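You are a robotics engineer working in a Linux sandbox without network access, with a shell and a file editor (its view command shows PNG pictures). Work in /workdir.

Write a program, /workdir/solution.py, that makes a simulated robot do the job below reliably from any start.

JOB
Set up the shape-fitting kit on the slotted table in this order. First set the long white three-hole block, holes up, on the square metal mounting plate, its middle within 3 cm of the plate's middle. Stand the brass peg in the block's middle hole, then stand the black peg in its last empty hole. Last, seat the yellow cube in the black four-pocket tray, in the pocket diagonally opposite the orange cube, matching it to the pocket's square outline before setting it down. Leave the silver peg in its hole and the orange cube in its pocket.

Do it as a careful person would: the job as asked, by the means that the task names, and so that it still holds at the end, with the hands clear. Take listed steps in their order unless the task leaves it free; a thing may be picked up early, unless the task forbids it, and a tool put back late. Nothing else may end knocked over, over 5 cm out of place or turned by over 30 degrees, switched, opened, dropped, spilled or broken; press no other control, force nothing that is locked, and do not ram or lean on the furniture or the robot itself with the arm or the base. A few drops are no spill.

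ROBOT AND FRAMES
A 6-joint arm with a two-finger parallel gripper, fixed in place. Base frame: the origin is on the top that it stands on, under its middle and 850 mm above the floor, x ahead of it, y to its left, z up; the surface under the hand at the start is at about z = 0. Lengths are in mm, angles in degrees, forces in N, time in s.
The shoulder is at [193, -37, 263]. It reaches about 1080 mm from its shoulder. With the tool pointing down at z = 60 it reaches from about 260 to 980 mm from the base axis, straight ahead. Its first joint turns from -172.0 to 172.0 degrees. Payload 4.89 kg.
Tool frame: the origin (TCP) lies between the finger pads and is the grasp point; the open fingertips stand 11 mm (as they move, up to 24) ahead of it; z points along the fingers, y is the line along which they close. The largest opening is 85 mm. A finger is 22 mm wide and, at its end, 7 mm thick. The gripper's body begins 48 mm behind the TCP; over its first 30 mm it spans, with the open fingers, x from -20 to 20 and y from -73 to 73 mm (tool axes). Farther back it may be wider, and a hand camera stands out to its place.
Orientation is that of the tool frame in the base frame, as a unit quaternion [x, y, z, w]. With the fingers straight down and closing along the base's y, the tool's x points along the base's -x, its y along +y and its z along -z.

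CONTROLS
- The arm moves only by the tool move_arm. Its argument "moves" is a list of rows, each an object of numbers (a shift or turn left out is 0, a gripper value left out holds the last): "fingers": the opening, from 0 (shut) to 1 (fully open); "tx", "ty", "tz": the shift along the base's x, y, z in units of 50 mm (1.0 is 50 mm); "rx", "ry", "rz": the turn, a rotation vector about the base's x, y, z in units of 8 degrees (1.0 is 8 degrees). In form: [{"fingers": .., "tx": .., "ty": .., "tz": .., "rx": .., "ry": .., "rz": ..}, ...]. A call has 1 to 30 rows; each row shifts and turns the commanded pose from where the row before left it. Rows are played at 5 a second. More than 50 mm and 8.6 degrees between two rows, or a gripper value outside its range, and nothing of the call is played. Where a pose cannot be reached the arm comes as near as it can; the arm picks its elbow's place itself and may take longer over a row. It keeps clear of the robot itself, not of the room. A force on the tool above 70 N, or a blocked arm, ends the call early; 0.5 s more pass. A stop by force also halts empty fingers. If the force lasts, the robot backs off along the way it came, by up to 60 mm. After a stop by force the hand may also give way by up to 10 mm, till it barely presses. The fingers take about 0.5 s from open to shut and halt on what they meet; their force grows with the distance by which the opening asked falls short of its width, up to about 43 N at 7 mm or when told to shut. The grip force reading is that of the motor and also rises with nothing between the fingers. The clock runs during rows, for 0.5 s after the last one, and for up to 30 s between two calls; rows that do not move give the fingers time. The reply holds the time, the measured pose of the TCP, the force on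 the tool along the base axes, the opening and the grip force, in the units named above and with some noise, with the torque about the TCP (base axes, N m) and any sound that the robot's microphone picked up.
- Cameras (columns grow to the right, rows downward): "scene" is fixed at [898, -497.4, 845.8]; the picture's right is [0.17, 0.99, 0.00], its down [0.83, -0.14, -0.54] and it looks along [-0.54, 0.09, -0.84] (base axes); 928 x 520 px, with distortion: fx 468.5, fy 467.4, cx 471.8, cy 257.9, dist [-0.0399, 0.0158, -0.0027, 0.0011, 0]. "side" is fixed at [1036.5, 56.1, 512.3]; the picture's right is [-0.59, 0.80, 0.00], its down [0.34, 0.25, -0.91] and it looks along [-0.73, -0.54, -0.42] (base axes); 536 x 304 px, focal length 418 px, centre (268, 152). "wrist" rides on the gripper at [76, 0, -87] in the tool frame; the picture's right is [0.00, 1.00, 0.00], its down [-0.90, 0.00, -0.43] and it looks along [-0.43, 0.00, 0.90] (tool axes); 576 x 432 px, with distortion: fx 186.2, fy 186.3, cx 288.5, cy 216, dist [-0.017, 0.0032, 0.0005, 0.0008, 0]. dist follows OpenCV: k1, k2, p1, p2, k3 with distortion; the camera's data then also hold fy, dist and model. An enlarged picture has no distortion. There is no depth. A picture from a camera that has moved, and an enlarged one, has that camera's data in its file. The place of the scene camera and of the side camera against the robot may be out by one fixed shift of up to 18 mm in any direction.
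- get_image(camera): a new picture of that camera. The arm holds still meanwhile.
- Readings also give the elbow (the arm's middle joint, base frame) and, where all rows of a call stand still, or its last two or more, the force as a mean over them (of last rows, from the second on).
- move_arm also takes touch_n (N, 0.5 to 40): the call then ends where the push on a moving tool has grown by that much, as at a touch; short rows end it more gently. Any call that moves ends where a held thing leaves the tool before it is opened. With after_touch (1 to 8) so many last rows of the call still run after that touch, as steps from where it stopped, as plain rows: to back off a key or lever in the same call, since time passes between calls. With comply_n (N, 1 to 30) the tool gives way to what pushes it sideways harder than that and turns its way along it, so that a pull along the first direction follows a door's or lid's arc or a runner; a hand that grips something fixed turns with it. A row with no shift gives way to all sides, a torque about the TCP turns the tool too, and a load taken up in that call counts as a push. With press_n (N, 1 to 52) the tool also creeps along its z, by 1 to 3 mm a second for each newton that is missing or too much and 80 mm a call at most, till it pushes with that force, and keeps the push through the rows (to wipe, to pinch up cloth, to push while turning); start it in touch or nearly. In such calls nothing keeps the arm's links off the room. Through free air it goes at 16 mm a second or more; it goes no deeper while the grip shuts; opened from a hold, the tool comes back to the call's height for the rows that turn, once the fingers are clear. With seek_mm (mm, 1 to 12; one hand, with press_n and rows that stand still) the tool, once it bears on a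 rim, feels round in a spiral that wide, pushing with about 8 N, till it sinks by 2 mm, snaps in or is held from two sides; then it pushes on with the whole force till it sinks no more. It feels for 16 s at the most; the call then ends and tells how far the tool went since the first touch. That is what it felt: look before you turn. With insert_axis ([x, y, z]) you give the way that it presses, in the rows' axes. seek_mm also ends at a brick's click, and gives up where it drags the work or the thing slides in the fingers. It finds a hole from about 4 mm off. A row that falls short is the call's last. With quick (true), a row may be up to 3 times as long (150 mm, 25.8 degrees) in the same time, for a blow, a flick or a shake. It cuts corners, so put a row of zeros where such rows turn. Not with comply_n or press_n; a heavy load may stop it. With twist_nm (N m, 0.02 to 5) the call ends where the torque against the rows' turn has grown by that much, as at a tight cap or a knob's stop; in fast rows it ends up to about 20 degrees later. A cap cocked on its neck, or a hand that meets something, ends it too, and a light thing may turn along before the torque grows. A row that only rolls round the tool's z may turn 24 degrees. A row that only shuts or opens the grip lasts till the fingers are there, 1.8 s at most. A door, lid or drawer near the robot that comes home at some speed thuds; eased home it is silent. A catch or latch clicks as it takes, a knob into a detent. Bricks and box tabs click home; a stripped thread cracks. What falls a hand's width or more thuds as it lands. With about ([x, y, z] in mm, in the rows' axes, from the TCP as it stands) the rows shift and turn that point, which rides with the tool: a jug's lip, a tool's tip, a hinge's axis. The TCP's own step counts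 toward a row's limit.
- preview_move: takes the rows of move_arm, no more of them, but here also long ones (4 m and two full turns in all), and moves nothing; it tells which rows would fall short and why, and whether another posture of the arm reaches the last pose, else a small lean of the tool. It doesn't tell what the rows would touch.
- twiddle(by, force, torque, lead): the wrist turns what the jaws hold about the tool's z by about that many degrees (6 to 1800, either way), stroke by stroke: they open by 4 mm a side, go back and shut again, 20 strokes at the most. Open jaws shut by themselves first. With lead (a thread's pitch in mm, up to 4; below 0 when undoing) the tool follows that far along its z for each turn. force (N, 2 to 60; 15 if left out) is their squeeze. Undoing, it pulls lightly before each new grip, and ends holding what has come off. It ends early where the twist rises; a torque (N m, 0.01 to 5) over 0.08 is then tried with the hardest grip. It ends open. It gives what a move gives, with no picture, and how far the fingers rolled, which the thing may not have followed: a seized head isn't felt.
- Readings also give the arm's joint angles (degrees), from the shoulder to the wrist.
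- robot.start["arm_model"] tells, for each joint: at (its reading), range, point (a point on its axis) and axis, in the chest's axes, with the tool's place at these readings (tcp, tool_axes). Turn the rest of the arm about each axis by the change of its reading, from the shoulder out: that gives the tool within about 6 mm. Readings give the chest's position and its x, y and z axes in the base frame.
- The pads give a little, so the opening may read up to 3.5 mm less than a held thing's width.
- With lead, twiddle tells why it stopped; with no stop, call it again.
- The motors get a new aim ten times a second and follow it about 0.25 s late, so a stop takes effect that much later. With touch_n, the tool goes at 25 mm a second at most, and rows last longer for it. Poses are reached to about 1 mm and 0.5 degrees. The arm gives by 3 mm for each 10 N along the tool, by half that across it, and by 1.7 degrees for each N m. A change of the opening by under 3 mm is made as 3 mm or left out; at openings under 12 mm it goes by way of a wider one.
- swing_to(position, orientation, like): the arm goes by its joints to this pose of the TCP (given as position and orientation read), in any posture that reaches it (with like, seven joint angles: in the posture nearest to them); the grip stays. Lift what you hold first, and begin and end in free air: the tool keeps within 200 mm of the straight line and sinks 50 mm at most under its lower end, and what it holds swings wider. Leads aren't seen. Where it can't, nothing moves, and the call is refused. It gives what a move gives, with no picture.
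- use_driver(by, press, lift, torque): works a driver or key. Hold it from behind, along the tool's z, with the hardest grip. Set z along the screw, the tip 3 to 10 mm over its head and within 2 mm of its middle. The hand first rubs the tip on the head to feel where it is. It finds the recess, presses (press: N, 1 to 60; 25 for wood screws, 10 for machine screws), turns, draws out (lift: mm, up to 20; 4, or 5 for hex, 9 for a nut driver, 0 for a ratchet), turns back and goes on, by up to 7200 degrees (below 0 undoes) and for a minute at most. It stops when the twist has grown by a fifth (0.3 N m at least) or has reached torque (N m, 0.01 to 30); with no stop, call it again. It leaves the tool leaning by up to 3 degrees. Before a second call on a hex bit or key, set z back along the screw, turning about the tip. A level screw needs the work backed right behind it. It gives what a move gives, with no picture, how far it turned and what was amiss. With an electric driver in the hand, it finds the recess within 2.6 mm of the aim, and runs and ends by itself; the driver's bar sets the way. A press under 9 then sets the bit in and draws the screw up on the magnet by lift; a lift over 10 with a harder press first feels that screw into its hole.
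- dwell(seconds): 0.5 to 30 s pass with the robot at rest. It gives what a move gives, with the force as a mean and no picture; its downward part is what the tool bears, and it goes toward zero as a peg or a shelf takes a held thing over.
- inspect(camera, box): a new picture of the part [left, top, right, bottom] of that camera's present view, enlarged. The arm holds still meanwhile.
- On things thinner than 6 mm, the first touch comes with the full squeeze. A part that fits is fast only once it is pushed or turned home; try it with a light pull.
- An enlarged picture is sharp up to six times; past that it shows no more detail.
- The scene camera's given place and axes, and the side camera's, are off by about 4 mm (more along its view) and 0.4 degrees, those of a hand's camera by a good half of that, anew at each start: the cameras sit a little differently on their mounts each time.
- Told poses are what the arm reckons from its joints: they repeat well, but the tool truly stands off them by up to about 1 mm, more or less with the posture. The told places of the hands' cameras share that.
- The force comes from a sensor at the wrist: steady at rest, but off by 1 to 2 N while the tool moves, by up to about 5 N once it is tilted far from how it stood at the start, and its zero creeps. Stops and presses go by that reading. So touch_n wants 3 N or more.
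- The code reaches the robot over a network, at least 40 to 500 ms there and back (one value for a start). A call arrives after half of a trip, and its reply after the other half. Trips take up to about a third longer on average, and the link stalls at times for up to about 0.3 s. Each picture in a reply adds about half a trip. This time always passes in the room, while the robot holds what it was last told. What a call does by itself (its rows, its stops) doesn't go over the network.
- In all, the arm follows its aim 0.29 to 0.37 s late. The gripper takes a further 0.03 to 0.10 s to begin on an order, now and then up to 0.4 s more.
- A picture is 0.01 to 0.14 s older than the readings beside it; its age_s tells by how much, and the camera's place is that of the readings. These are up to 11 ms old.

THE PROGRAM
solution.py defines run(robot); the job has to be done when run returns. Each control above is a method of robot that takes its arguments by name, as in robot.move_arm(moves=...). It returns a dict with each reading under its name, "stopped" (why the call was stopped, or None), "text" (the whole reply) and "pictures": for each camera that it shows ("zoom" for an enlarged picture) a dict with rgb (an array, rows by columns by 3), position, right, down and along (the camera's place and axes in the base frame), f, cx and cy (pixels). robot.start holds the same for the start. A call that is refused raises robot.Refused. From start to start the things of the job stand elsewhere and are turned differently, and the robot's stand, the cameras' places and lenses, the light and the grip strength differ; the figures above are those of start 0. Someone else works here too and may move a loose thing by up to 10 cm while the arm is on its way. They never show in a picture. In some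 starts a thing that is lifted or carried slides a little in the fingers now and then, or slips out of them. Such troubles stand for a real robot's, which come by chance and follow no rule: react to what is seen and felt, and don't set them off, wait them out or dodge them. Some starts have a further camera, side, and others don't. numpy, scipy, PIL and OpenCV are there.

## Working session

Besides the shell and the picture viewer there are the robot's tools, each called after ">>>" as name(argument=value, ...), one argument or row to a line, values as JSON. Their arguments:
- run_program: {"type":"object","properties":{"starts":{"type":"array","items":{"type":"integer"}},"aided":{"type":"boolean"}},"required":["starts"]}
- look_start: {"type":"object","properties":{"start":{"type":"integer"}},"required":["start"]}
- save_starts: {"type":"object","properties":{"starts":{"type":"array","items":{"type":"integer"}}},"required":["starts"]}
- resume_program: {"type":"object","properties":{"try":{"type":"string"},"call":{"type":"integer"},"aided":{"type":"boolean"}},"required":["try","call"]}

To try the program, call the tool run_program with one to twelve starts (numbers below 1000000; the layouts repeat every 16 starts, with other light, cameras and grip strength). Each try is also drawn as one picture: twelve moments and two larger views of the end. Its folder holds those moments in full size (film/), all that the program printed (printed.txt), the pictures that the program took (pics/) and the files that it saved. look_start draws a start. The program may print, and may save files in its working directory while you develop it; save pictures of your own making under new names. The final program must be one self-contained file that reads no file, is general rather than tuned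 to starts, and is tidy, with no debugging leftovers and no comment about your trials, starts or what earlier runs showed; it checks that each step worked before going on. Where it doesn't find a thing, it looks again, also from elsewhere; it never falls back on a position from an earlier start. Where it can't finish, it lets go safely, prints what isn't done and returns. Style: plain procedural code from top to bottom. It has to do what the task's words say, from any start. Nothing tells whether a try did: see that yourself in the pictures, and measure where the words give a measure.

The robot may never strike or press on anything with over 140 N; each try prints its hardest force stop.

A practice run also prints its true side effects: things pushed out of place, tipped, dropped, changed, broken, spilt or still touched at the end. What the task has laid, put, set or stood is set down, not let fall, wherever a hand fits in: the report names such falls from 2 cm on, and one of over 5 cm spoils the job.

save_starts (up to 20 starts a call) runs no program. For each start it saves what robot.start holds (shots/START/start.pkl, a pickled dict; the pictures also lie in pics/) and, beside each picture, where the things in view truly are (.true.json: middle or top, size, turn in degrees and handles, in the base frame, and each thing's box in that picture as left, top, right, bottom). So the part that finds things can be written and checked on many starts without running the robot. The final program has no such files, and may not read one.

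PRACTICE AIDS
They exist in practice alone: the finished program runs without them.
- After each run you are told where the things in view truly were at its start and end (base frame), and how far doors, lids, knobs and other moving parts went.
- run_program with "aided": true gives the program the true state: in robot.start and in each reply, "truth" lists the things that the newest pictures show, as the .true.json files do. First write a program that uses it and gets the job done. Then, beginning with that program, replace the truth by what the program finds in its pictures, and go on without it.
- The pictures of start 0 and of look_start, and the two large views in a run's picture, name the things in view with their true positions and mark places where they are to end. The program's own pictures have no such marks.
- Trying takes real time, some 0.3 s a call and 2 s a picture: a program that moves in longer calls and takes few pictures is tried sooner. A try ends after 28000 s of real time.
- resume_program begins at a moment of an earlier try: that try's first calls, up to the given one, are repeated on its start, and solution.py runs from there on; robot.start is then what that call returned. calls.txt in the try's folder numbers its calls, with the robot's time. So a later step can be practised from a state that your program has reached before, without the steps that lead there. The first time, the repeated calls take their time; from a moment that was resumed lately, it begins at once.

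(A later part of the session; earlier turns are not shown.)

```bash
cd /workdir && ls && cat build.sh show.sh && wc -l src/*.py && cat src/a_model.py src/b_vision.py
```

```text
aided1.py
build.sh
close.pkl
dev.py
devhook.py
mont.py
o0.txt
o1.txt
pics
runs
shots
show.sh
solution.py
src
start0
t1.py
t2.py
t3.py
t4.py
t5.py
t6.py
t7.py
util.py
v1_dev.py
#!/bin/bash
cd /workdir; cat src/*.py > solution.py; [ "$1" = final ] || cat devhook.py >> solution.py; python -m pyflakes solution.py 2>/dev/null; python -c "import ast;ast.parse(open('solution.py').read())"; wc -l solution.py
#!/bin/bash
# brief log of troubles
for d in "$@"; do echo "== $d $(tail -1 $d/log.txt)"; grep -E "SHORT|preview|Trouble|Traceback|Error|False [a-z]+ [a-z]* ?\[.*ERR.* s|heard|Not done|not in place|pose None|line None" $d/log.txt | grep -v "search 0 False" | cut -c1-${W:-170}; done
  218 src/a_model.py
  210 src/b_vision.py
  206 src/c_motion.py
  171 src/d_looking.py
  268 src/e_job.py
 1073 total
"""Set up the shape-fitting kit: block onto the plate, brass peg, black peg, yellow cube.

Everything is found with the wrist camera, by matching edge models of the parts to its pictures.
Lengths are in mm and angles in degrees. A hand pose is [x, y, z, yaw, tilt]: the fingers always
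close along a level line, and tilt leans them about that line.
"""
import cv2
import numpy as np
from scipy.spatial.transform import Rotation

X, Y, Z = np.eye(3)

# The parts: shape, size, edge rounding, colour, and how deep their holes or pockets are.
PARTS = {
    "plate": dict(shape="plate", size=(200, 190, 15), round=0.0, colour=None, depth=0),
    "block": dict(shape="block", size=(140, 60, 30), round=1.5, colour="white", depth=25),
    "tray": dict(shape="tray", size=(124, 124, 18), round=0.3, colour="black", depth=14),
    "feeder": dict(shape="feeder", size=(152, 119, 149), round=0.0, colour=None),
    "yellow cube": dict(shape="cube", size=(50, 50, 50), round=0.6, colour="yellow"),
    "orange cube": dict(shape="cube", size=(50, 50, 50), round=0.6, colour="orange"),
    "spare cube": dict(shape="cube", size=(50, 50, 50), round=0.6, colour=None),
    "brass peg": dict(shape="peg", size=(20, 20, 60), round=1.2, colour="yellow"),
    "black peg": dict(shape="peg", size=(20, 20, 60), round=1.2, colour="black"),
    "silver peg": dict(shape="peg", size=(20, 20, 60), round=1.2, colour=None),
}
# Where things sit in their holder, from its middle. The block's +x end and the tray's
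# (+x, +y) pocket are the ones to be filled.
SEATS = {
    "block": ("plate", (0, 0, 22.5)),
    "silver peg": ("block", (-45, 0, 20)),
    "brass peg": ("block", (0, 0, 20)),
    "black peg": ("block", (45, 0, 20)),
    "orange cube": ("tray", (-29.5, -29.5, 20)),
    "yellow cube": ("tray", (29.5, 29.5, 20)),
}
STEPS = ("block", "brass peg", "black peg", "yellow cube")
FITTED = {"block": "silver peg", "tray": "orange cube"}  # what each holder has in it from the start
PLATE_HOLES = [(0, 0, 11.8), (55, 0, 2.8), (-55, 0, 2.8)] + [(x, y, 3.8) for x in (-47, 47) for y in (-47, 47)]
PLATE_SCREWS = [(x, y) for x in (-85, 85) for y in (-75, 75)]
CELL = 2.5  # the grain of the maps that the table is searched in
SEEN = 0.55  # the share of a part's edges that close pictures must show
HOVER = 70.0  # how far the hand comes straight down to a part
STILL = dict(tx=0.0)

# The robot: where its first two joints cross, its links, and the slab that it stands on.
SHOULDER = np.array([60.0, 0.0, 263.0])
TOOL_LENGTH, WRIST_LENGTH, WRIST_OFFSET, ARM_REACH = 242.0, 100.0, 133.3, 808.0
BASE_RANGE, ROLL_LIMIT = (-108.0, 165.0), 165.0
SLAB = (np.array([18.0, -50.0, 50.0]), np.eye(3), np.array([140.0, 175.0, 50.0]))


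# ---------------------------------------------------------------- geometry

def wrap(angle, period=360.0):
    return (angle + period / 2) % period - period / 2


def heading(angle):
    return np.array([np.cos(np.radians(angle)), np.sin(np.radians(angle)), 0.0])


def angle_of(vector):
    return np.degrees(np.arctan2(vector[1], vector[0]))


def unit(vectors):
    return vectors / np.maximum(np.linalg.norm(vectors, axis=-1, keepdims=True), 1e-9)


def turn(yaw, pitch=0.0):
    return Rotation.from_euler("ZY", [yaw, pitch], degrees=True).as_matrix()


def tool_axes(pose):
    return turn(pose[3], 180.0 - pose[4])


def thing_at(name, centre, axes):
    return dict(name=name, centre=np.array(centre, float), axes=axes, score=0.0)


def seated(name, holder):
    """The part as it stands in its seat in that holder."""
    return thing_at(name, holder["centre"] + holder["axes"] @ SEATS[name][1], holder["axes"])


def box_of(thing):
    return thing["centre"], thing["axes"], np.array(PARTS[thing["name"]]["size"]) / 2


def raised(pose, height):
    return pose + np.array([0, 0, height, 0, 0])


def finger_tip(gap):
    """How far the fingertips stand ahead of the grasp point at this opening."""
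    return np.sqrt(57.0 ** 2 - (gap / 2 - 6) ** 2) - 33.0


def gripper_spans(gap):
    """The gripper as boxes in the tool frame: (low corner, high corner), the camera last."""
    tip, inner = finger_tip(gap), gap / 2
    side = [((-11, inner, tip - 8), (11, inner + 7, tip)),
            ((-11, inner, tip - 34), (11, inner + 14, tip - 8)),
            ((-19, inner, tip - 44), (19, inner + 16, tip - 34)),
            ((-19, inner / 2, -100), (19, min(inner + 40, 75), tip - 44))]
    spans = [(np.array(low) * (1, sign, 1), np.array(high) * (1, sign, 1)) for low, high in side for sign in (1, -1)]
    return spans + [(np.array(low), np.array(high)) for low, high in (
        ((-20, -68, -100), (20, 68, -62)), ((-20, -35, -62), (20, 35, -48)), ((-38, -38, -200), (38, 38, -95)),
        ((-57, -18, -130), (-38, 18, -82)), ((38, -18, -135), (100, 18, -80)))]


def gripper_boxes(position, axes, gap):
    return [(position + axes @ (low + high) / 2, axes, abs(high - low) / 2) for low, high in gripper_spans(gap)]


def surface_points(low, high):
    lines = [np.linspace(a, b, 2 + int(abs(b - a) / 15)) for a, b in zip(low, high)]
    grid = np.stack(np.meshgrid(*lines), -1).reshape(-1, 3)
    return grid[(np.isclose(grid, low) | np.isclose(grid, high)).any(1)]


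def box_distance(points, box):
    """Distance from each point to a box; below zero inside it."""
    beyond = abs((points - box[0]) @ box[1]) - box[2]
    return np.linalg.norm(np.maximum(beyond, 0), axis=-1) + np.minimum(beyond.max(-1), 0)


def hidden(points, eye, boxes):
    """Which points lie behind one of the boxes, seen from the eye."""
    covered = np.zeros(len(points), bool)
    for centre, axes, half in boxes:
        start, way = (eye - centre) @ axes, (points - eye) @ axes + 1e-9
        first, second = (-half - start) / way, (half - start) / way
        enter, leave = np.minimum(first, second).max(1), np.maximum(first, second).min(1)
        covered |= (enter < leave) & (enter < 0.99) & (leave > 0)
    return covered


# ---------------------------------------------------------------- edge models
# An edge sample is four rows: its place, its direction and the normals of its two faces.

def straight_edge(start, end, first, second, step):
    start, end = np.array(start, float), np.array(end, float)
    count = max(2, int(np.linalg.norm(end - start) / step))
    return [(start + (end - start) * share, unit(end - start), first, second)
            for share in (np.arange(count) + 1.0) / (count + 1)]


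def round_edge(centre, radius, face, outward, step):
    count = max(8, int(2 * np.pi * radius / step))
    return [(np.array(centre) + radius * heading(a), heading(a + 90), face, outward * heading(a))
            for a in np.arange(count) * 360.0 / count]


def box_edges(half, step):
    edges = []
    for along, first, second in ((X, Y, Z), (Y, X, Z), (Z, X, Y)):
        for a in (first, -first):
            for b in (second, -second):
                edges += straight_edge(half * (a + b - along), half * (a + b + along), a, b, step)
    return edges


def pocket_edges(centre, half, step):
    edges = []
    for out, along in ((X, Y), (-X, Y), (Y, X), (-Y, X)):
        edges += straight_edge(centre + half * (out - along), centre + half * (out + along), Z, Z, step)
    return edges


def edge_model(part):
    """Edge samples of a part in its own frame, each with the radius that it is rounded by."""
    half = np.array(part["size"]) / 2
    core, top, inner = half - part["round"], half[2] * Z, []
    if part["shape"] == "peg":
        outer = round_edge(core[2] * Z, core[0], Z, 1, 1.5) + round_edge(-core[2] * Z, core[0], -Z, 1, 1.5)
    else:
        outer = box_edges(core, 2.5 if part["shape"] == "cube" else 5.0)
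    if part["shape"] in ("plate", "feeder"):
        outer = [edge for edge in outer if edge[3][2] > 0.5]
    if part["shape"] == "plate":
        for x, y, radius in PLATE_HOLES:
            inner += round_edge(top + (x, y, 0), radius, Z, 0, 1.5)
    if part["shape"] == "block":
        for x in (-45, 0, 45):
            inner += round_edge(top + x * X, 11, Z, 0, 1.5)
    if part["shape"] == "tray":
        for x in (-29.5, 29.5):
            for y in (-29.5, 29.5):
                inner += pocket_edges(top + (x, y, 0), 26.5, 7.0)
    return np.array(outer + inner), np.array([part["round"]] * len(outer) + [0.0] * len(inner))


EDGE_MODELS = {name: edge_model(part) for name, part in PARTS.items()}


def outline(thing, eye):
    """Points and directions of the thing's edges that face the eye."""
    edges, rounding = EDGE_MODELS[thing["name"]]
    part = PARTS[thing["name"]]
    eye = (eye - thing["centre"]) @ thing["axes"]
    points, directions, first, second = edges.transpose(1, 0, 2)
    sees_first, sees_second = [((eye - points) * face).sum(1) > 0 for face in (first, second)]
    between, across = unit(first + second), unit(np.cross(directions, eye - points))
    across *= np.sign((across * between).sum(1, keepdims=True))
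    points = points + rounding[:, None] * np.where((sees_first & sees_second)[:, None], between, across)
    points, directions = points[sees_first | sees_second], directions[sees_first | sees_second]
    radius, away = part["size"][0] / 2, np.hypot(eye[0], eye[1])
    if part["shape"] == "peg" and away > 1.5 * radius:
        spread = np.degrees(np.arccos(radius / away))
        count = int(np.interp(away / np.linalg.norm(eye), (0, 0.6), (4, 28)))
        for sign in (1, -1):
            flank = radius * heading(angle_of(eye) + sign * spread) + np.linspace(-28, 28, count)[:, None] * Z
            points, directions = np.vstack([points, flank]), np.vstack([directions, np.tile(Z, (count, 1))])
    return thing["centre"] + points @ thing["axes"].T, directions @ thing["axes"].T


# ---------------------------------------------------------------- pictures

def make_view(picture, correction, covers):
    """A picture with its colour layers, its calibrated camera and the boxes that are in its way."""
    image = cv2.GaussianBlur(picture["rgb"].astype(np.float32), (0, 0), 0.7)
    hue, saturation, _ = cv2.split(cv2.cvtColor(image / 255, cv2.COLOR_RGB2HSV))
    light = image.mean(2)
    light = light / max(np.percentile(light, 80), 1.0)
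    vivid, pale = np.interp(saturation, (0.33, 0.5), (0, 1)), np.interp(saturation, (0.35, 0.55), (1, 0))
    colours = dict(yellow=vivid * np.interp(hue, (31, 36, 62, 72), (0, 1, 1, 0)),
                   orange=vivid * np.interp(hue, (13, 18, 31, 36), (0, 1, 1, 0)),
                   black=pale * np.interp(light, (0.38, 0.6), (1, 0)),
                   white=pale * np.interp(light, (0.55, 0.85), (0, 1)))
    view = dict(image=image, colours={name: layer.astype(np.float32) for name, layer in colours.items()},
                eye=np.array(picture["position"], float),
                axes=unit(np.array([picture["right"], picture["down"], picture["along"]], float)),
                focal=np.array([picture["f"], picture.get("fy", picture["f"])]),
                middle=np.array([picture["cx"], picture["cy"]]) - 0.5,
                distortion=picture.get("dist", (0, 0, 0, 0, 0)), covers=covers)
    return shifted_view(view, correction)


def shifted_view(view, change):
    """The view with its camera shifted and turned, both along the camera's own axes."""
    return dict(view, eye=view["eye"] + change[:3] @ view["axes"],
                axes=Rotation.from_rotvec(change[3:]).as_matrix().T @ view["axes"])


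def project(view, points):
    local = (points - view["eye"]) @ view["axes"].T
    depth = np.maximum(local[..., 2], 1.0)
    x, y = np.clip(local[..., 0] / depth, -3, 3), np.clip(local[..., 1] / depth, -3, 3)
    k1, k2, p1, p2, k3 = view["distortion"]
    r2 = x * x + y * y
    gain = 1 + r2 * (k1 + r2 * (k2 + r2 * k3))
    bent = np.stack([x * gain + 2 * p1 * x * y + p2 * (r2 + 2 * x * x),
                     y * gain + 2 * p2 * x * y + p1 * (r2 + 2 * y * y)], -1)
    return view["middle"] + view["focal"] * bent


def in_picture(view, pixels, margin=3):
    return ((pixels > margin) & (pixels < np.array(view["image"].shape[1::-1]) - 1 - margin)).all(-1)


def sample(image, pixels):
    return cv2.remap(image, pixels.astype(np.float32), None, cv2.INTER_LINEAR, borderMode=cv2.BORDER_REPLICATE)


# ---------------------------------------------------------------- fitting a part to pictures

def match_edges(view, thing, reach, covers):
    """For each visible model edge point: how far off the picture's edge is, in mm across it.

    Returns the points, the directions in space that those distances are measured along, the
    distances, the size of a pixel there, and whether an edge was found at all.
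    """
    points, directions = outline(thing, view["eye"])
    keep = in_picture(view, project(view, points)) & ~hidden(points, view["eye"], view["covers"] + covers)
    points, directions = points[keep], directions[keep]
    if len(points) < 6:
        return np.zeros((0, 3)), np.zeros((0, 3)), np.zeros(0), np.zeros(0), np.zeros(0, bool)
    across = unit(np.cross(directions, points - view["eye"]))
    pixels = project(view, points)
    along = unit(project(view, points + 0.5 * directions) - pixels)
    normal = along[:, ::-1] * (1, -1)
    per_mm = ((project(view, points + 0.5 * across) - pixels) * normal).sum(1) * 2
    normal, pixel = normal * np.sign(per_mm)[:, None], 1 / np.maximum(abs(per_mm), 1e-3)
    span = max(2.0, reach / np.median(pixel))
    steps = np.arange(-int(span) - 2, int(span) + 3)
    line = pixels[:, None] + steps[:, None] * normal[:, None]
    before, at, after = [sample(view["image"], line + side * along[:, None]) for side in (-1, 0, 1)]
    profile = (before + at + after) / 3
    slope = np.linalg.norm(profile[:, 2:] - profile[:, :-2], axis=2)
    sideways = np.linalg.norm(after - before, axis=2)[:, 1:-1]
    contrast = slope / (np.linalg.norm(profile[:, 1:-1], axis=2) + 60)
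    peak = (slope[:, 1:-1] >= slope[:, 2:]) & (slope[:, 1:-1] > slope[:, :-2])
    peak &= (contrast[:, 1:-1] > 0.035) & (sideways[:, 1:-1] < 0.5 * slope[:, 1:-1])
    merit = peak * np.sqrt(np.minimum(contrast[:, 1:-1], 0.4)) * np.exp(-(steps[2:-2] / span) ** 2)
    rows, best = np.arange(len(points)), merit.argmax(1)
    left, centre, right = [slope[rows, best + k] for k in range(3)]
    fine = np.clip(0.5 * (right - left) / np.maximum(2 * centre - left - right, 1e-6), -0.5, 0.5)
    return points, across, (steps[best + 2] + fine) * pixel, pixel, merit[rows, best] > 0


def fit(thing, views, freedom, frame=np.eye(3), covers=(), reach=6.0, calibrate=False):
    """Move the thing till its edges lie on those of the pictures, and score the match from 0 to 1.

    freedom gives how far it may be expected to shift along and turn about each axis of the frame.
    With calibrate, the camera's place on the hand is fitted too and returned as "correction".
    """
    spread = np.r_[freedom[:3], np.radians(freedom[3:]), np.r_[4, 4, 8, [0.008] * 3] * calibrate] + 1e-6
    total = np.zeros(12)
    for window in reach * np.array([1, 0.7, 0.5, 0.3, 0.2, 0.15, 0.1]):
        rows, errors, pixels = [], [], []
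        for view in views:
            view = shifted_view(view, total[6:])
            points, across, error, pixel, found = match_edges(view, thing, max(window, 1.0), list(covers))
            rows.append(np.hstack([across @ frame, np.cross(points - thing["centre"], across) @ frame,
                                   -across @ view["axes"].T,
                                   -np.cross(points - view["eye"], across) @ view["axes"].T])[found])
            errors.append(error[found])
            pixels.append(pixel[found])
        rows, errors, pixels = np.vstack(rows), np.concatenate(errors), np.concatenate(pixels)
        change, noise = np.zeros(12), np.maximum(0.6, 1.5 * pixels)
        for width in (0.8, 0.5, 0.3, 0.2):
            misfit = (errors - rows @ change) / np.maximum(width * window, 0.6 * noise)
            weighted = rows.T / (1 + misfit ** 2) ** 2 / noise ** 2
            change = np.linalg.solve(weighted @ rows + np.diag(spread ** -2), weighted @ errors - total / spread ** 2)
        total += change
        thing = dict(thing, centre=thing["centre"] + frame @ change[:3],
                     axes=Rotation.from_rotvec(frame @ change[3:6]).as_matrix() @ thing["axes"])
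    views = [shifted_view(view, total[6:]) for view in views]
    return dict(thing, score=match_score(thing, views, covers), correction=total[6:])


def match_score(thing, views, covers=()):
    """The share of the thing's visible edges that the pictures show, less if its colour is wrong."""
    hits, tints, part = [], [], PARTS[thing["name"]]
    spots = np.array([(x, y, z) for x in (-0.3, 0.3) for y in (-0.35, 0.35) for z in (0, 0.4)]) * part["size"]
    spots = thing["centre"] + spots * (0.5 if part["shape"] == "peg" else 1) @ thing["axes"].T
    for view in views:
        _, _, error, pixel, found = match_edges(view, thing, 1.0, list(covers))
        hits += list(found & (abs(error) < np.maximum(0.7, pixel)))
        shown = in_picture(view, project(view, spots)) & ~hidden(spots, view["eye"], view["covers"] + list(covers))
        if part["colour"] and shown.any():
            tints += list(sample(view["colours"][part["colour"]], project(view, spots[shown])[None])[0])
    tint = min(1.0, np.mean(tints) / 0.6) if tints else 1.0
    return sum(hits) / max(len(hits), 0.25 * len(EDGE_MODELS[thing["name"]][0])) * tint


# ---------------------------------------------------------------- searching the table

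def level_grid(corner, shape, cell, height):
    columns, rows = np.meshgrid(*[corner[k] + cell * (np.arange(shape[k]) + 0.5) for k in (0, 1)])
    return np.dstack([columns, rows, np.full(rows.shape, float(height))])


def top_view(views, corner, shape, height, colour):
    """What the pictures agree on in a level plane: edge directions (as doubled angles) and a colour."""
    coarse = level_grid(corner, shape // 4, 4 * CELL, height)
    sums = np.zeros((*shape[::-1], 4), np.float32)
    for view in views:
        pixels = project(view, coarse)
        weight = in_picture(view, pixels) * np.maximum(unit(view["eye"] - coarse)[..., 2] - 0.55, 0) ** 2
        weight[weight > 0] *= ~hidden(coarse[weight > 0], view["eye"], view["covers"])
        weight = cv2.erode(weight.astype(np.float32), np.ones((3, 3), np.uint8))
        left, top, width, depth = cv2.boundingRect((weight > 0).astype(np.uint8))
        if min(width, depth) < 2:
            continue
        pixels, weight = [cv2.resize(layer[top:top + depth, left:left + width], None, fx=4, fy=4)
                          for layer in (pixels, weight)]
        blur = 0.4 * CELL * view["focal"][0] / max(view["eye"][2] - height, 100)
        flat = np.log(sample(cv2.GaussianBlur(view["image"], (0, 0), blur), pixels) + 25)
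        dx, dy = cv2.Sobel(flat, cv2.CV_32F, 1, 0) / 8, cv2.Sobel(flat, cv2.CV_32F, 0, 1) / 8
        power = (dx * dx + dy * dy).sum(2) + 0.004
        tint = sample(view["colours"][colour], pixels) if colour else 0 * power
        layers = np.dstack([(dy * dy - dx * dx).sum(2) / power, -2 * (dx * dy).sum(2) / power, tint, 1 + 0 * tint])
        sums[4 * top:4 * (top + depth), 4 * left:4 * (left + width)] += layers * weight[..., None]
    return sums[..., :3] / (sums[..., 3:] + 0.02)


def template(name, axes):
    """The part seen from straight above, as weights for the edge layers and the colour layer."""
    points, directions = outline(thing_at(name, (0, 0, 0), axes), 1e5 * Z)
    level = (abs(directions[:, 2]) < 0.5) & (points[:, 2] > -1)
    points, directions = points[level], directions[level]
    radius = int(np.linalg.norm(points[:, :2], axis=1).max() / CELL) + 6
    columns, rows = (np.round(points[:, :2] / CELL).astype(int) + radius).T
    angles = 2 * np.arctan2(directions[:, 1], directions[:, 0])
    layers = np.zeros((2 * radius + 1, 2 * radius + 1, 3), np.float32)
    np.add.at(layers, (rows, columns), np.c_[np.cos(angles), np.sin(angles), 0 * angles] / len(points))
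    inside = np.zeros(layers.shape[:2], np.uint8)
    cv2.fillConvexPoly(inside, cv2.convexHull(np.c_[columns, rows].astype(np.int32)), 1)
    around = cv2.dilate(inside, np.ones((9, 9), np.uint8)) - cv2.dilate(inside, np.ones((3, 3), np.uint8))
    layers[..., 2] = 0.6 * (inside / inside.sum() - around / around.sum())
    return layers


def search(name, views, middle, span, floor=0.0, lying=False, tries=4, covers=()):
    """Places within span of the middle where the pictures show the part on that floor, the best first."""
    part = PARTS[name]
    height, length = part["size"][0 if lying else 2], max(part["size"])
    period, step = (180, 10) if lying else dict(peg=(1, 1), cube=(90, 10), tray=(90, 5)).get(part["shape"], (180, 4))
    turns = [turn(yaw, 90 * lying) for yaw in range(0, period, step)]
    shape = np.full(2, 4 * int((2 * span + length + 40) / (4 * CELL)))
    corner = middle[:2] - CELL * shape / 2
    layers = top_view(views, corner, shape, floor + (height / 2 if lying else height), part["colour"])
    scores = np.array([sum(cv2.filter2D(layers[..., k], -1, weights[..., k], borderType=cv2.BORDER_CONSTANT)
                           for k in range(3 if part["colour"] else 2))
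                       for weights in (template(name, axes) for axes in turns)])
    best, places, found = scores.max(0), level_grid(corner, shape, CELL, floor + height / 2), []
    best[abs(places - middle)[..., :2].max(-1) > span] = -1
    for box in covers:
        best[box_distance(places - (height / 2 - 5) * Z, box) < 0] = -1
    for _ in range(tries):
        row, column = np.unravel_index(best.argmax(), best.shape)
        guess = thing_at(name, places[row, column], turns[scores[:, row, column].argmax()])
        near = sorted([view for view in views if faces(view, guess["centre"])],
                      key=lambda view: np.linalg.norm(view["eye"] - guess["centre"]))[:4]
        if near and best[row, column] > 0.1:
            guess = fit(guess, near, (8, 8, 0, 0, 0, 8), covers=covers)
            found.append(dict(guess, merit=guess["score"] + 0.5 * best[row, column]))
        best[np.linalg.norm(places - places[row, column], axis=-1) < max(25, 0.4 * length)] = -1
    return sorted(found, key=lambda thing: -thing["merit"])


def faces(view, point):
    return in_picture(view, project(view, point)) and not hidden(point[None], view["eye"], view["covers"])[0]
```

```bash
cd /workdir && cat src/c_motion.py src/d_looking.py
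```

```text
# ---------------------------------------------------------------- what is where
# The state holds the robot, its last reading, the camera's calibration, the parts as last seen,
# the other things on the table, and the held part (in the tool frame).

def hand_of(state):
    reading = state["reading"]
    return np.array(reading["position"], float), Rotation.from_quat(reading["orientation"]).as_matrix()


def pose_of(state):
    position, axes = hand_of(state)
    return unwound(np.r_[position, angle_of(axes[:, 1]) - 90, np.degrees(np.arctan2(-axes[2, 0], -axes[2, 2]))])


def in_tool_frame(state, thing):
    position, axes = hand_of(state)
    return thing_at(thing["name"], (thing["centre"] - position) @ axes, axes.T @ thing["axes"])


def held_thing(state):
    (position, axes), held = hand_of(state), state["held"]
    return thing_at(held["name"], position + axes @ held["centre"], axes @ held["axes"])


def in_seat(state, name):
    thing, holder = state["things"].get(name), state["things"].get(SEATS[name][0])
    if not thing or not holder or (state["held"] and state["held"]["name"] == name):
        return False
    off = thing["centre"] - seated(name, holder)["centre"]
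    return np.hypot(*off[:2]) < (20 if name == "block" else 4) and abs(off[2]) < 4 and abs(thing["axes"][2, 2]) > 0.99


def riders(state, holder):
    """The parts that sit in their seats in a loose holder, and so go where it goes."""
    return [name for name in SEATS if SEATS[name][0] == holder and holder in FITTED and in_seat(state, name)]


def remember(state, thing):
    for name in riders(state, thing["name"]):
        state["things"][name] = seated(name, thing)
    state["things"][thing["name"]] = thing


def obstacles(state, *without):
    """Boxes for all that is known to stand on the table, but for the named parts and the held one."""
    if state["held"]:
        without += (state["held"]["name"], *riders(state, state["held"]["name"]))
    return state["clutter"] + [box_of(thing) for name, thing in state["things"].items() if name not in without]


# ---------------------------------------------------------------- reach and room

def posture(pose):
    """The arm at a hand pose: its first and last joints' angles, its stretch and its wrist joints' places."""
    axes = tool_axes(pose)
    outer = pose[:3] - TOOL_LENGTH * axes[:, 2]
    radius = max(np.hypot(*(outer - SHOULDER)[:2]), WRIST_OFFSET)
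    base = angle_of(outer - SHOULDER) - np.degrees(np.arcsin(WRIST_OFFSET / radius))
    link = unit(np.cross(axes[:, 2], heading(base + 90)))
    middle = outer - WRIST_LENGTH * link
    inner = middle - WRIST_OFFSET * heading(base + 90)
    return dict(base=base, roll=np.degrees(np.arctan2(np.cross(axes[:, 0], link) @ axes[:, 2], -link @ axes[:, 0])),
                radius=radius, stretch=np.linalg.norm(inner - SHOULDER), wrist=np.array([outer, middle, inner]))


def unwound(pose):
    """The pose with its yaw counted so that going to it keeps the last joint within its range."""
    arm = posture(pose)
    yaw = arm["base"] - arm["roll"]
    return np.r_[pose[:3], yaw + wrap(pose[3] - yaw), pose[4]]


def reachable(pose):
    arm = posture(pose)
    return (BASE_RANGE[0] < arm["base"] < BASE_RANGE[1] and abs(arm["roll"]) < ROLL_LIMIT
            and arm["stretch"] < ARM_REACH and arm["radius"] > 220)


def within_reach(pose):
    """The pose, drawn toward the base and swung round it as far as the arm's limits ask."""
    pose = np.array(pose, float)
    for _ in range(100):
        if posture(pose)["stretch"] < ARM_REACH:
            break
        pose[:2] -= 4 * heading(angle_of(pose[:3] - SHOULDER))[:2]
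    swing = np.clip(posture(pose)["base"], *BASE_RANGE) - posture(pose)["base"]
    return np.r_[SHOULDER + turn(swing) @ (pose[:3] - SHOULDER), pose[3] + swing, pose[4]]


def hand_points(*gaps):
    return np.vstack([surface_points(low, high) for gap in gaps for low, high in gripper_spans(gap)])


def room(pose, points, boxes):
    """How far the hand's points and the wrist stay from each box, and last from the table."""
    points, wrist = pose[:3] + points @ tool_axes(pose).T, posture(pose)["wrist"]
    gaps = [min(box_distance(points, box).min() if box_distance(pose[:3], box) < 260 else 99.0,
                box_distance(wrist, box).min() - 62) for box in boxes]
    return np.array(gaps + [min(points[:, 2].min(), wrist[:, 2].min() - 62)])


def arc(start, goal, height, bulge):
    """Poses from above the start to above the goal, on a curve round the robot's base."""
    ends = [np.r_[np.hypot(*(pose[:3] - SHOULDER)[:2]), angle_of(pose[:3] - SHOULDER), max(pose[2], height), pose[3:]]
            for pose in (start, goal)]
    count = 2 + int((np.linalg.norm(goal[:2] - start[:2]) + abs(bulge) + abs(goal[3:] - start[3:]).sum()) / 38)
    return [within_reach(np.r_[(SHOULDER + (radius + bulge * np.sin(phase)) * heading(bearing))[:2], z, yaw, tilt])
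            for (radius, bearing, z, yaw, tilt), phase in zip(np.linspace(*ends, count), np.linspace(0, np.pi, count))]


def route(state, goal):
    """A way to above the goal. An empty hand goes over everything; a part is carried low, clear of other things."""
    start, goal, held = pose_of(state), unwound(goal), state["held"]
    if not held:
        return arc(start, goal, 200, 0)
    half = box_of(held)[2]
    points = np.vstack([hand_points(2 * half[1]), held["centre"] + surface_points(-half, half) @ held["axes"].T])
    boxes, shunned = obstacles(state) + state["doubtful"], obstacles(state, "plate", SEATS[held["name"]][0])
    options = []
    for bulge in (0, 70, -70, 140, -140):
        height = 80.0
        for _ in range(12):
            path = arc(start, goal, height, bulge)
            gaps = np.array([room(pose, points, boxes) for pose in path])
            lack = max(14 - gaps[:, :-1].min(), state["tallest"] + 14 - gaps[:, -1].min())
            if lack < 1:
                break
            height += lack + 1
        near = sum(np.maximum(70 - box_distance(np.array(path)[:, :3] * (1, 1, 0), box), 0).sum() for box in shunned)
        options.append((height + abs(bulge) / 4 + near / 5, path))
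    return min(options, key=lambda option: option[0])[1]


def best_pose(state, options, gaps, *without):
    """Of (pose, cost) options, the best one that the arm can come down to with room to spare, or None."""
    points, boxes, ranked = hand_points(*gaps), obstacles(state, *without), []
    for pose, cost in options:
        if reachable(pose) and reachable(raised(pose, HOVER)):
            spare = room(pose, points, state["doubtful"] + boxes)
            if spare[len(state["doubtful"]):].min() > 0.5:
                cramped = np.maximum(15 - spare[:-1], 0) ** 2 / 15
                ranked.append((cost + cramped.sum() + abs(posture(pose)["roll"]) / 90, unwound(pose)))
    for _, pose in sorted(ranked, key=lambda option: option[0])[:12]:
        path = arc(pose_of(state), pose, 200, 0)[::3] + [raised(pose, HOVER), pose]
        if "fall short" not in state["robot"].preview_move(moves=rows_along(state, path, 500, 90))["text"]:
            return pose
    return None


# ---------------------------------------------------------------- moving

def rows_along(state, path, step, turn_step=7):
    (position, axes), last, rows = hand_of(state), pose_of(state), []
    for goal in path:
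        count = 1 + int(max(np.linalg.norm(goal[:3] - last[:3]) / step, abs(goal[3:] - last[3:]).sum() / turn_step))
        for pose in np.linspace(last, goal, count + 1)[1:]:
            spin = np.degrees(Rotation.from_matrix(tool_axes(pose) @ axes.T).as_rotvec())
            values = np.r_[(pose[:3] - position) / 50, spin / 8]
            rows.append(dict(zip(("tx", "ty", "tz", "rx", "ry", "rz"), values.tolist())))
            position, axes = pose[:3], tool_axes(pose)
        last = goal
    return rows


def play(state, rows, **feel):
    """Play the rows and tell whether what was felt for ended them. Any other stop, or a lost part, is raised."""
    for first in range(0, len(rows), 30):
        reading = state["reading"] = state["robot"].move_arm(moves=rows[first:first + 30], **feel)
        if state["held"] and reading["finger_gap"] < PARTS[state["held"]["name"]]["size"][1] - 8:
            lost = held_thing(state)
            state["held"] = None
            remember(state, thing_at(lost["name"], (*lost["centre"][:2], box_of(lost)[2][2]),
                                     turn(angle_of(lost["axes"][:, 1]) - 90)))
            state["reading"] = state["robot"].dwell(seconds=1.5)
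            raise RuntimeError(f"the {lost['name']} slipped out of the fingers")
        if reading["stopped"] and not feel:
            raise RuntimeError(reading["stopped"])
        if reading["stopped"]:
            return True
    return False


def follow(state, path):
    play(state, rows_along(state, path, 20 if state["held"] else 45) + [STILL] * 2)


def travel(state, goal):
    follow(state, route(state, goal))


def lift(state, height):
    count = 1 + int(height / 12)
    play(state, [dict(tz=float(height) / count / 50)] * count + [STILL])


def lower(state, depth, step=2.5):
    """Go straight down by that much at most, and tell whether something was touched."""
    count = 1 + int(abs(depth) / step)
    return play(state, [dict(tz=-float(depth) / count / 50)] * count + [STILL], touch_n=4)


def set_gap(state, gap):
    if abs(state["reading"]["finger_gap"] - gap) > 3:
        play(state, [dict(fingers=gap / 85)] * 3)


# ---------------------------------------------------------------- looking

def take_view(state, things=(), margin=15):
    """A picture from the hand's camera, enlarged round the things if any are given."""
    robot, (position, axes), lens = state["robot"], hand_of(state), state["lens"]
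    covers = gripper_boxes(position, axes, state["reading"]["finger_gap"])[:-1]
    if state["held"]:
        covers.append(box_of(held_thing(state)))
    if not things:
        return make_view(robot.get_image(camera="wrist")["pictures"]["wrist"], state["correction"], covers)
    points = np.vstack([centre + surface_points(-half - margin * (X + Y), half + margin * (X + Y)) @ turned.T
                        for centre, turned, half in map(box_of, things)])
    whole = np.array(lens["image"].shape[1::-1])
    pixels = np.clip(project(lens, (points - position) @ axes), 0, whole)
    size = whole * np.clip(((np.ptp(pixels, axis=0) + 8) / whole).max(), 1 / 6, 1)
    corner = np.clip((pixels.min(0) + pixels.max(0) - size) / 2, 0, whole - size)
    box = [int(value) for value in (*corner, *(corner + size))]
    return make_view(robot.inspect(camera="wrist", box=box)["pictures"]["zoom"], state["correction"], covers)


def view_from_above(state, thing, side, height=200, margin=15, swivel=0):
    """Take the hand over the thing, some way to one side of it, and take a picture of it."""
    centre = thing["centre"]
    bearing, radius = angle_of(centre - SHOULDER), np.hypot(*(centre - SHOULDER)[:2])
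    tilt = np.clip(pose_of(state)[4], -25, 25) if state["held"] else np.interp(radius, (800, 1000), (0, 20))
    pose = np.r_[0, 0, height, bearing + swivel, tilt]
    ray, eye = tool_axes(pose) @ (-0.17, 0, 1), pose[:3] + tool_axes(pose) @ state["lens"]["eye"]
    pose[:2] = (centre - eye - ray * (centre - eye)[2] / ray[2] + side * heading(pose[3] + 90))[:2]
    pose[:2] += max(0, 330 - np.hypot(*(pose[:3] - SHOULDER)[:2])) * heading(bearing)[:2]
    travel(state, within_reach(pose))
    if not state["held"]:
        set_gap(state, 85)
    return take_view(state, [thing], margin)


def survey(state):
    """Pictures of all the table within reach, round where the scene camera points, and their middle."""
    scene, again, views = state["robot"].start["pictures"]["scene"], state["surveys"] % 2, []
    state["surveys"] += 1
    eye, along = np.array(scene["position"]), np.array(scene["along"])
    aim = angle_of(eye - along * eye[2] / along[2] - SHOULDER)
    rings = ((400, 300, 0, 4), (620, 300, 0, 5), (840, 300, 10, 6), (900, 400, 22, 5))
    for ring, (radius, height, tilt, count) in enumerate(rings):
        lowest = BASE_RANGE[0] + 4 + np.degrees(np.arcsin(WRIST_OFFSET / radius))
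        bearings = np.linspace(max(aim - 50 - 15 * again, lowest), aim + 50 + 15 * again, count + 2 * again)
        for bearing in bearings[::(-1) ** ring]:
            place = SHOULDER + (radius + 40 * again) * heading(bearing)
            travel(state, within_reach(np.r_[place[:2], height - 50 * again, bearing, tilt]))
            views.append(take_view(state))
    return views, SHOULDER + 450 * heading(aim)


def calibrate(state, guess):
    """Fit the plate and the camera's place on the hand together, from pictures taken from several sides."""
    views = [view_from_above(state, guess, 0, height, 25, swivel)
             for swivel, height in ((-120, 260), (-50, 200), (30, 260), (100, 200))]
    follow(state, [raised(pose_of(state), -80)])
    views.append(take_view(state, [guess]))
    fits = []
    for yaw in (0, 90):
        for back in (0, -7, 7):
            change = np.r_[back * Z, 0, 0, 0]
            plate = fit(dict(guess, axes=guess["axes"] @ turn(yaw)), [shifted_view(view, change) for view in views],
                        (8, 8, 0, 0, 0, 5), reach=8, calibrate=True)
            fits.append(dict(plate, correction=plate["correction"] + change))
    return max(fits, key=lambda plate: plate["score"])


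def take_stock(state):
    """Find the plate, calibrate on it, and note where the other parts and the things in the way are."""
    views, middle = survey(state)
    plates = (calibrate(state, guess) for guess in search("plate", views, middle, 800, covers=[SLAB])[:3])
    plate = next((plate for plate in plates if plate["score"] > 0.6), None)
    if plate is None:
        raise LookupError("the mounting plate was not found")
    state["correction"], state["things"]["plate"] = plate["correction"], plate
    views = [shifted_view(view, plate["correction"]) for view in views]
    state["clutter"] += [(plate["centre"] + plate["axes"] @ (x, y, 10), plate["axes"], np.array([7, 7, 3]))
                         for x, y in PLATE_SCREWS]
    for feeder in [box for box in search("feeder", views, middle, 800, covers=[SLAB]) if box["merit"] > 0.7][:1]:
        foot, state["tallest"] = feeder["centre"] * (1, 1, 0), 60.0
        state["clutter"].append((foot + 75 * Z, feeder["axes"], np.array([78, 61, 75])))
        state["doubtful"] += [(foot + 50 * Z, feeder["axes"], np.array([125, 61, 50])),
                              (foot + 30 * Z, feeder["axes"], np.array([90, 130, 30]))]
    for name in ("tray", "block", "yellow cube", "brass peg", "black peg"):
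        for thing in search(name, views, middle, 800, tries=8, covers=obstacles(state))[:1]:
            state["things"][name] = thing
    state["clutter"] += [box_of(cube) for cube in search("spare cube", views, middle, 800, tries=8,
                                                         covers=obstacles(state)) if cube["merit"] > 0.8]


def settle(guess, views, covers):
    """Fit a part as resting level, or as leaning if that suits the pictures clearly better."""
    level = fit(guess, views, (6, 6, 0, 0, 0, 6), covers=covers)
    leaning = fit(level, views, (4, 4, 6, 8, 8, 4), covers=covers)
    return leaning if leaning["score"] > level["score"] + 0.1 else level


def fit_contents(holder, names, views, covers):
    """The named parts, each fitted from its seat in the holder."""
    seats = [seated(name, holder) for name in names]
    return [settle(part, views, covers + [box_of(other) for other in seats + [holder] if other is not part])
            for part in seats]


def confirm(state, guess):
    """Look closely from two sides, and remember the part, with what sits in it, if it is there."""
    name = guess["name"]
    contents = sorted({FITTED[name], *riders(state, name)}) if name in FITTED else []
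    views = [view_from_above(state, guess, side, margin=35) for side in (-70, 70)]
    covers = obstacles(state, name, *contents)
    thing, parts = settle(guess, views, covers), []
    if contents:
        ways = [dict(thing, axes=thing["axes"] @ turn(yaw)) for yaw in range(0, 360, 90 if name == "tray" else 180)]
        thing, parts = max(((way, fit_contents(way, contents, views, covers)) for way in ways),
                           key=lambda option: sum(part["score"] for part in option[1]))
        thing = settle(thing, views, covers + [box_of(part) for part in parts])
    if thing["score"] < SEEN or any(part["score"] < 0.4 for part in parts if part["name"] == FITTED[name]):
        return False
    state["things"][name], state["last seen"] = thing, name
    for part in parts:
        state["things"][part["name"]] = part if part["score"] > 0.5 else dict(part, centre=part["centre"] + 25 * Z)
    return True


def candidates(state, name, views, middle, span):
    """Where the part may be: on the table or on a holder, and if it is a peg, standing or lying."""
    covers, places = obstacles(state, name, *riders(state, name)), [(middle, span, 0.0, 8)]
    for holder in state["things"].values():
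        part = PARTS[holder["name"]]
        if "depth" in part and holder["name"] != name and np.linalg.norm(holder["centre"] - middle) < span + 100:
            top = holder["centre"][2] + part["size"][2] / 2
            places += [(holder["centre"], 0.6 * part["size"][0], floor, 3) for floor in {top, top - part["depth"]}]
    found = [guess for centre, reach, floor, tries in places for lying in {False, PARTS[name]["shape"] == "peg"}
             for guess in search(name, views, centre, reach, floor, lying, tries, covers)]
    return sorted([guess for guess in found if guess["score"] > 0.15], key=lambda guess: -guess["merit"])[:4]


def locate(state, name):
    """Find the part afresh: where it was last seen, else round about there, else anywhere on the table."""
    last = state["things"].get(name)
    if last:
        if confirm(state, last):
            return
        views = [view_from_above(state, dict(last, centre=last["centre"] + out * heading(angle_of(last["centre"]))),
                                 side, 260, 170) for out, side in ((-70, 90), (70, 90), (70, -90), (-70, -90))]
        if any(confirm(state, guess) for guess in candidates(state, name, views, last["centre"], 230)):
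            return
    if not any(confirm(state, guess) for guess in candidates(state, name, *survey(state), 800)):
        raise LookupError(f"the {name} was not found")


def measure_grip(state, view):
    """Fit the held part in the picture, and note its new place if it has slid or swung in the fingers."""
    thing, view = held_thing(state), dict(view, covers=view["covers"][:-1])
    position, axes = hand_of(state)
    frame, pads = turn(pose_of(state)[3]), position + 11 * axes[:, 2]
    seen = fit(thing, [view], (0.5, 0.6, 3, 0, 1, 0.5), frame, reach=3)
    swung = np.degrees(Rotation.from_matrix(seen["axes"] @ thing["axes"].T).magnitude())
    if seen["score"] < 0.8 or np.linalg.norm(seen["centre"] - thing["centre"]) > 2 or swung > 2:
        swings = [frame @ turn(0, angle) @ frame.T for angle in (0, -7, 7, -16, 16, -28, 28)]
        guesses = [thing_at(thing["name"], pads + swing @ (thing["centre"] - pads) - drop * Z, swing @ thing["axes"])
                   for swing in swings for drop in (0, 5, 10, 16)]
        fits = [fit(guess, [view], (1.5, 0.6, 4, 0, 4, 0.5), frame, reach=4) for guess in guesses]
        seen = max([dict(seen, score=seen["score"] + 0.03)] + fits, key=lambda found: found["score"])
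        if seen["score"] < 0.5:
            return state["held"]
        state["held"] = in_tool_frame(state, seen)
    return in_tool_frame(state, seen)
```

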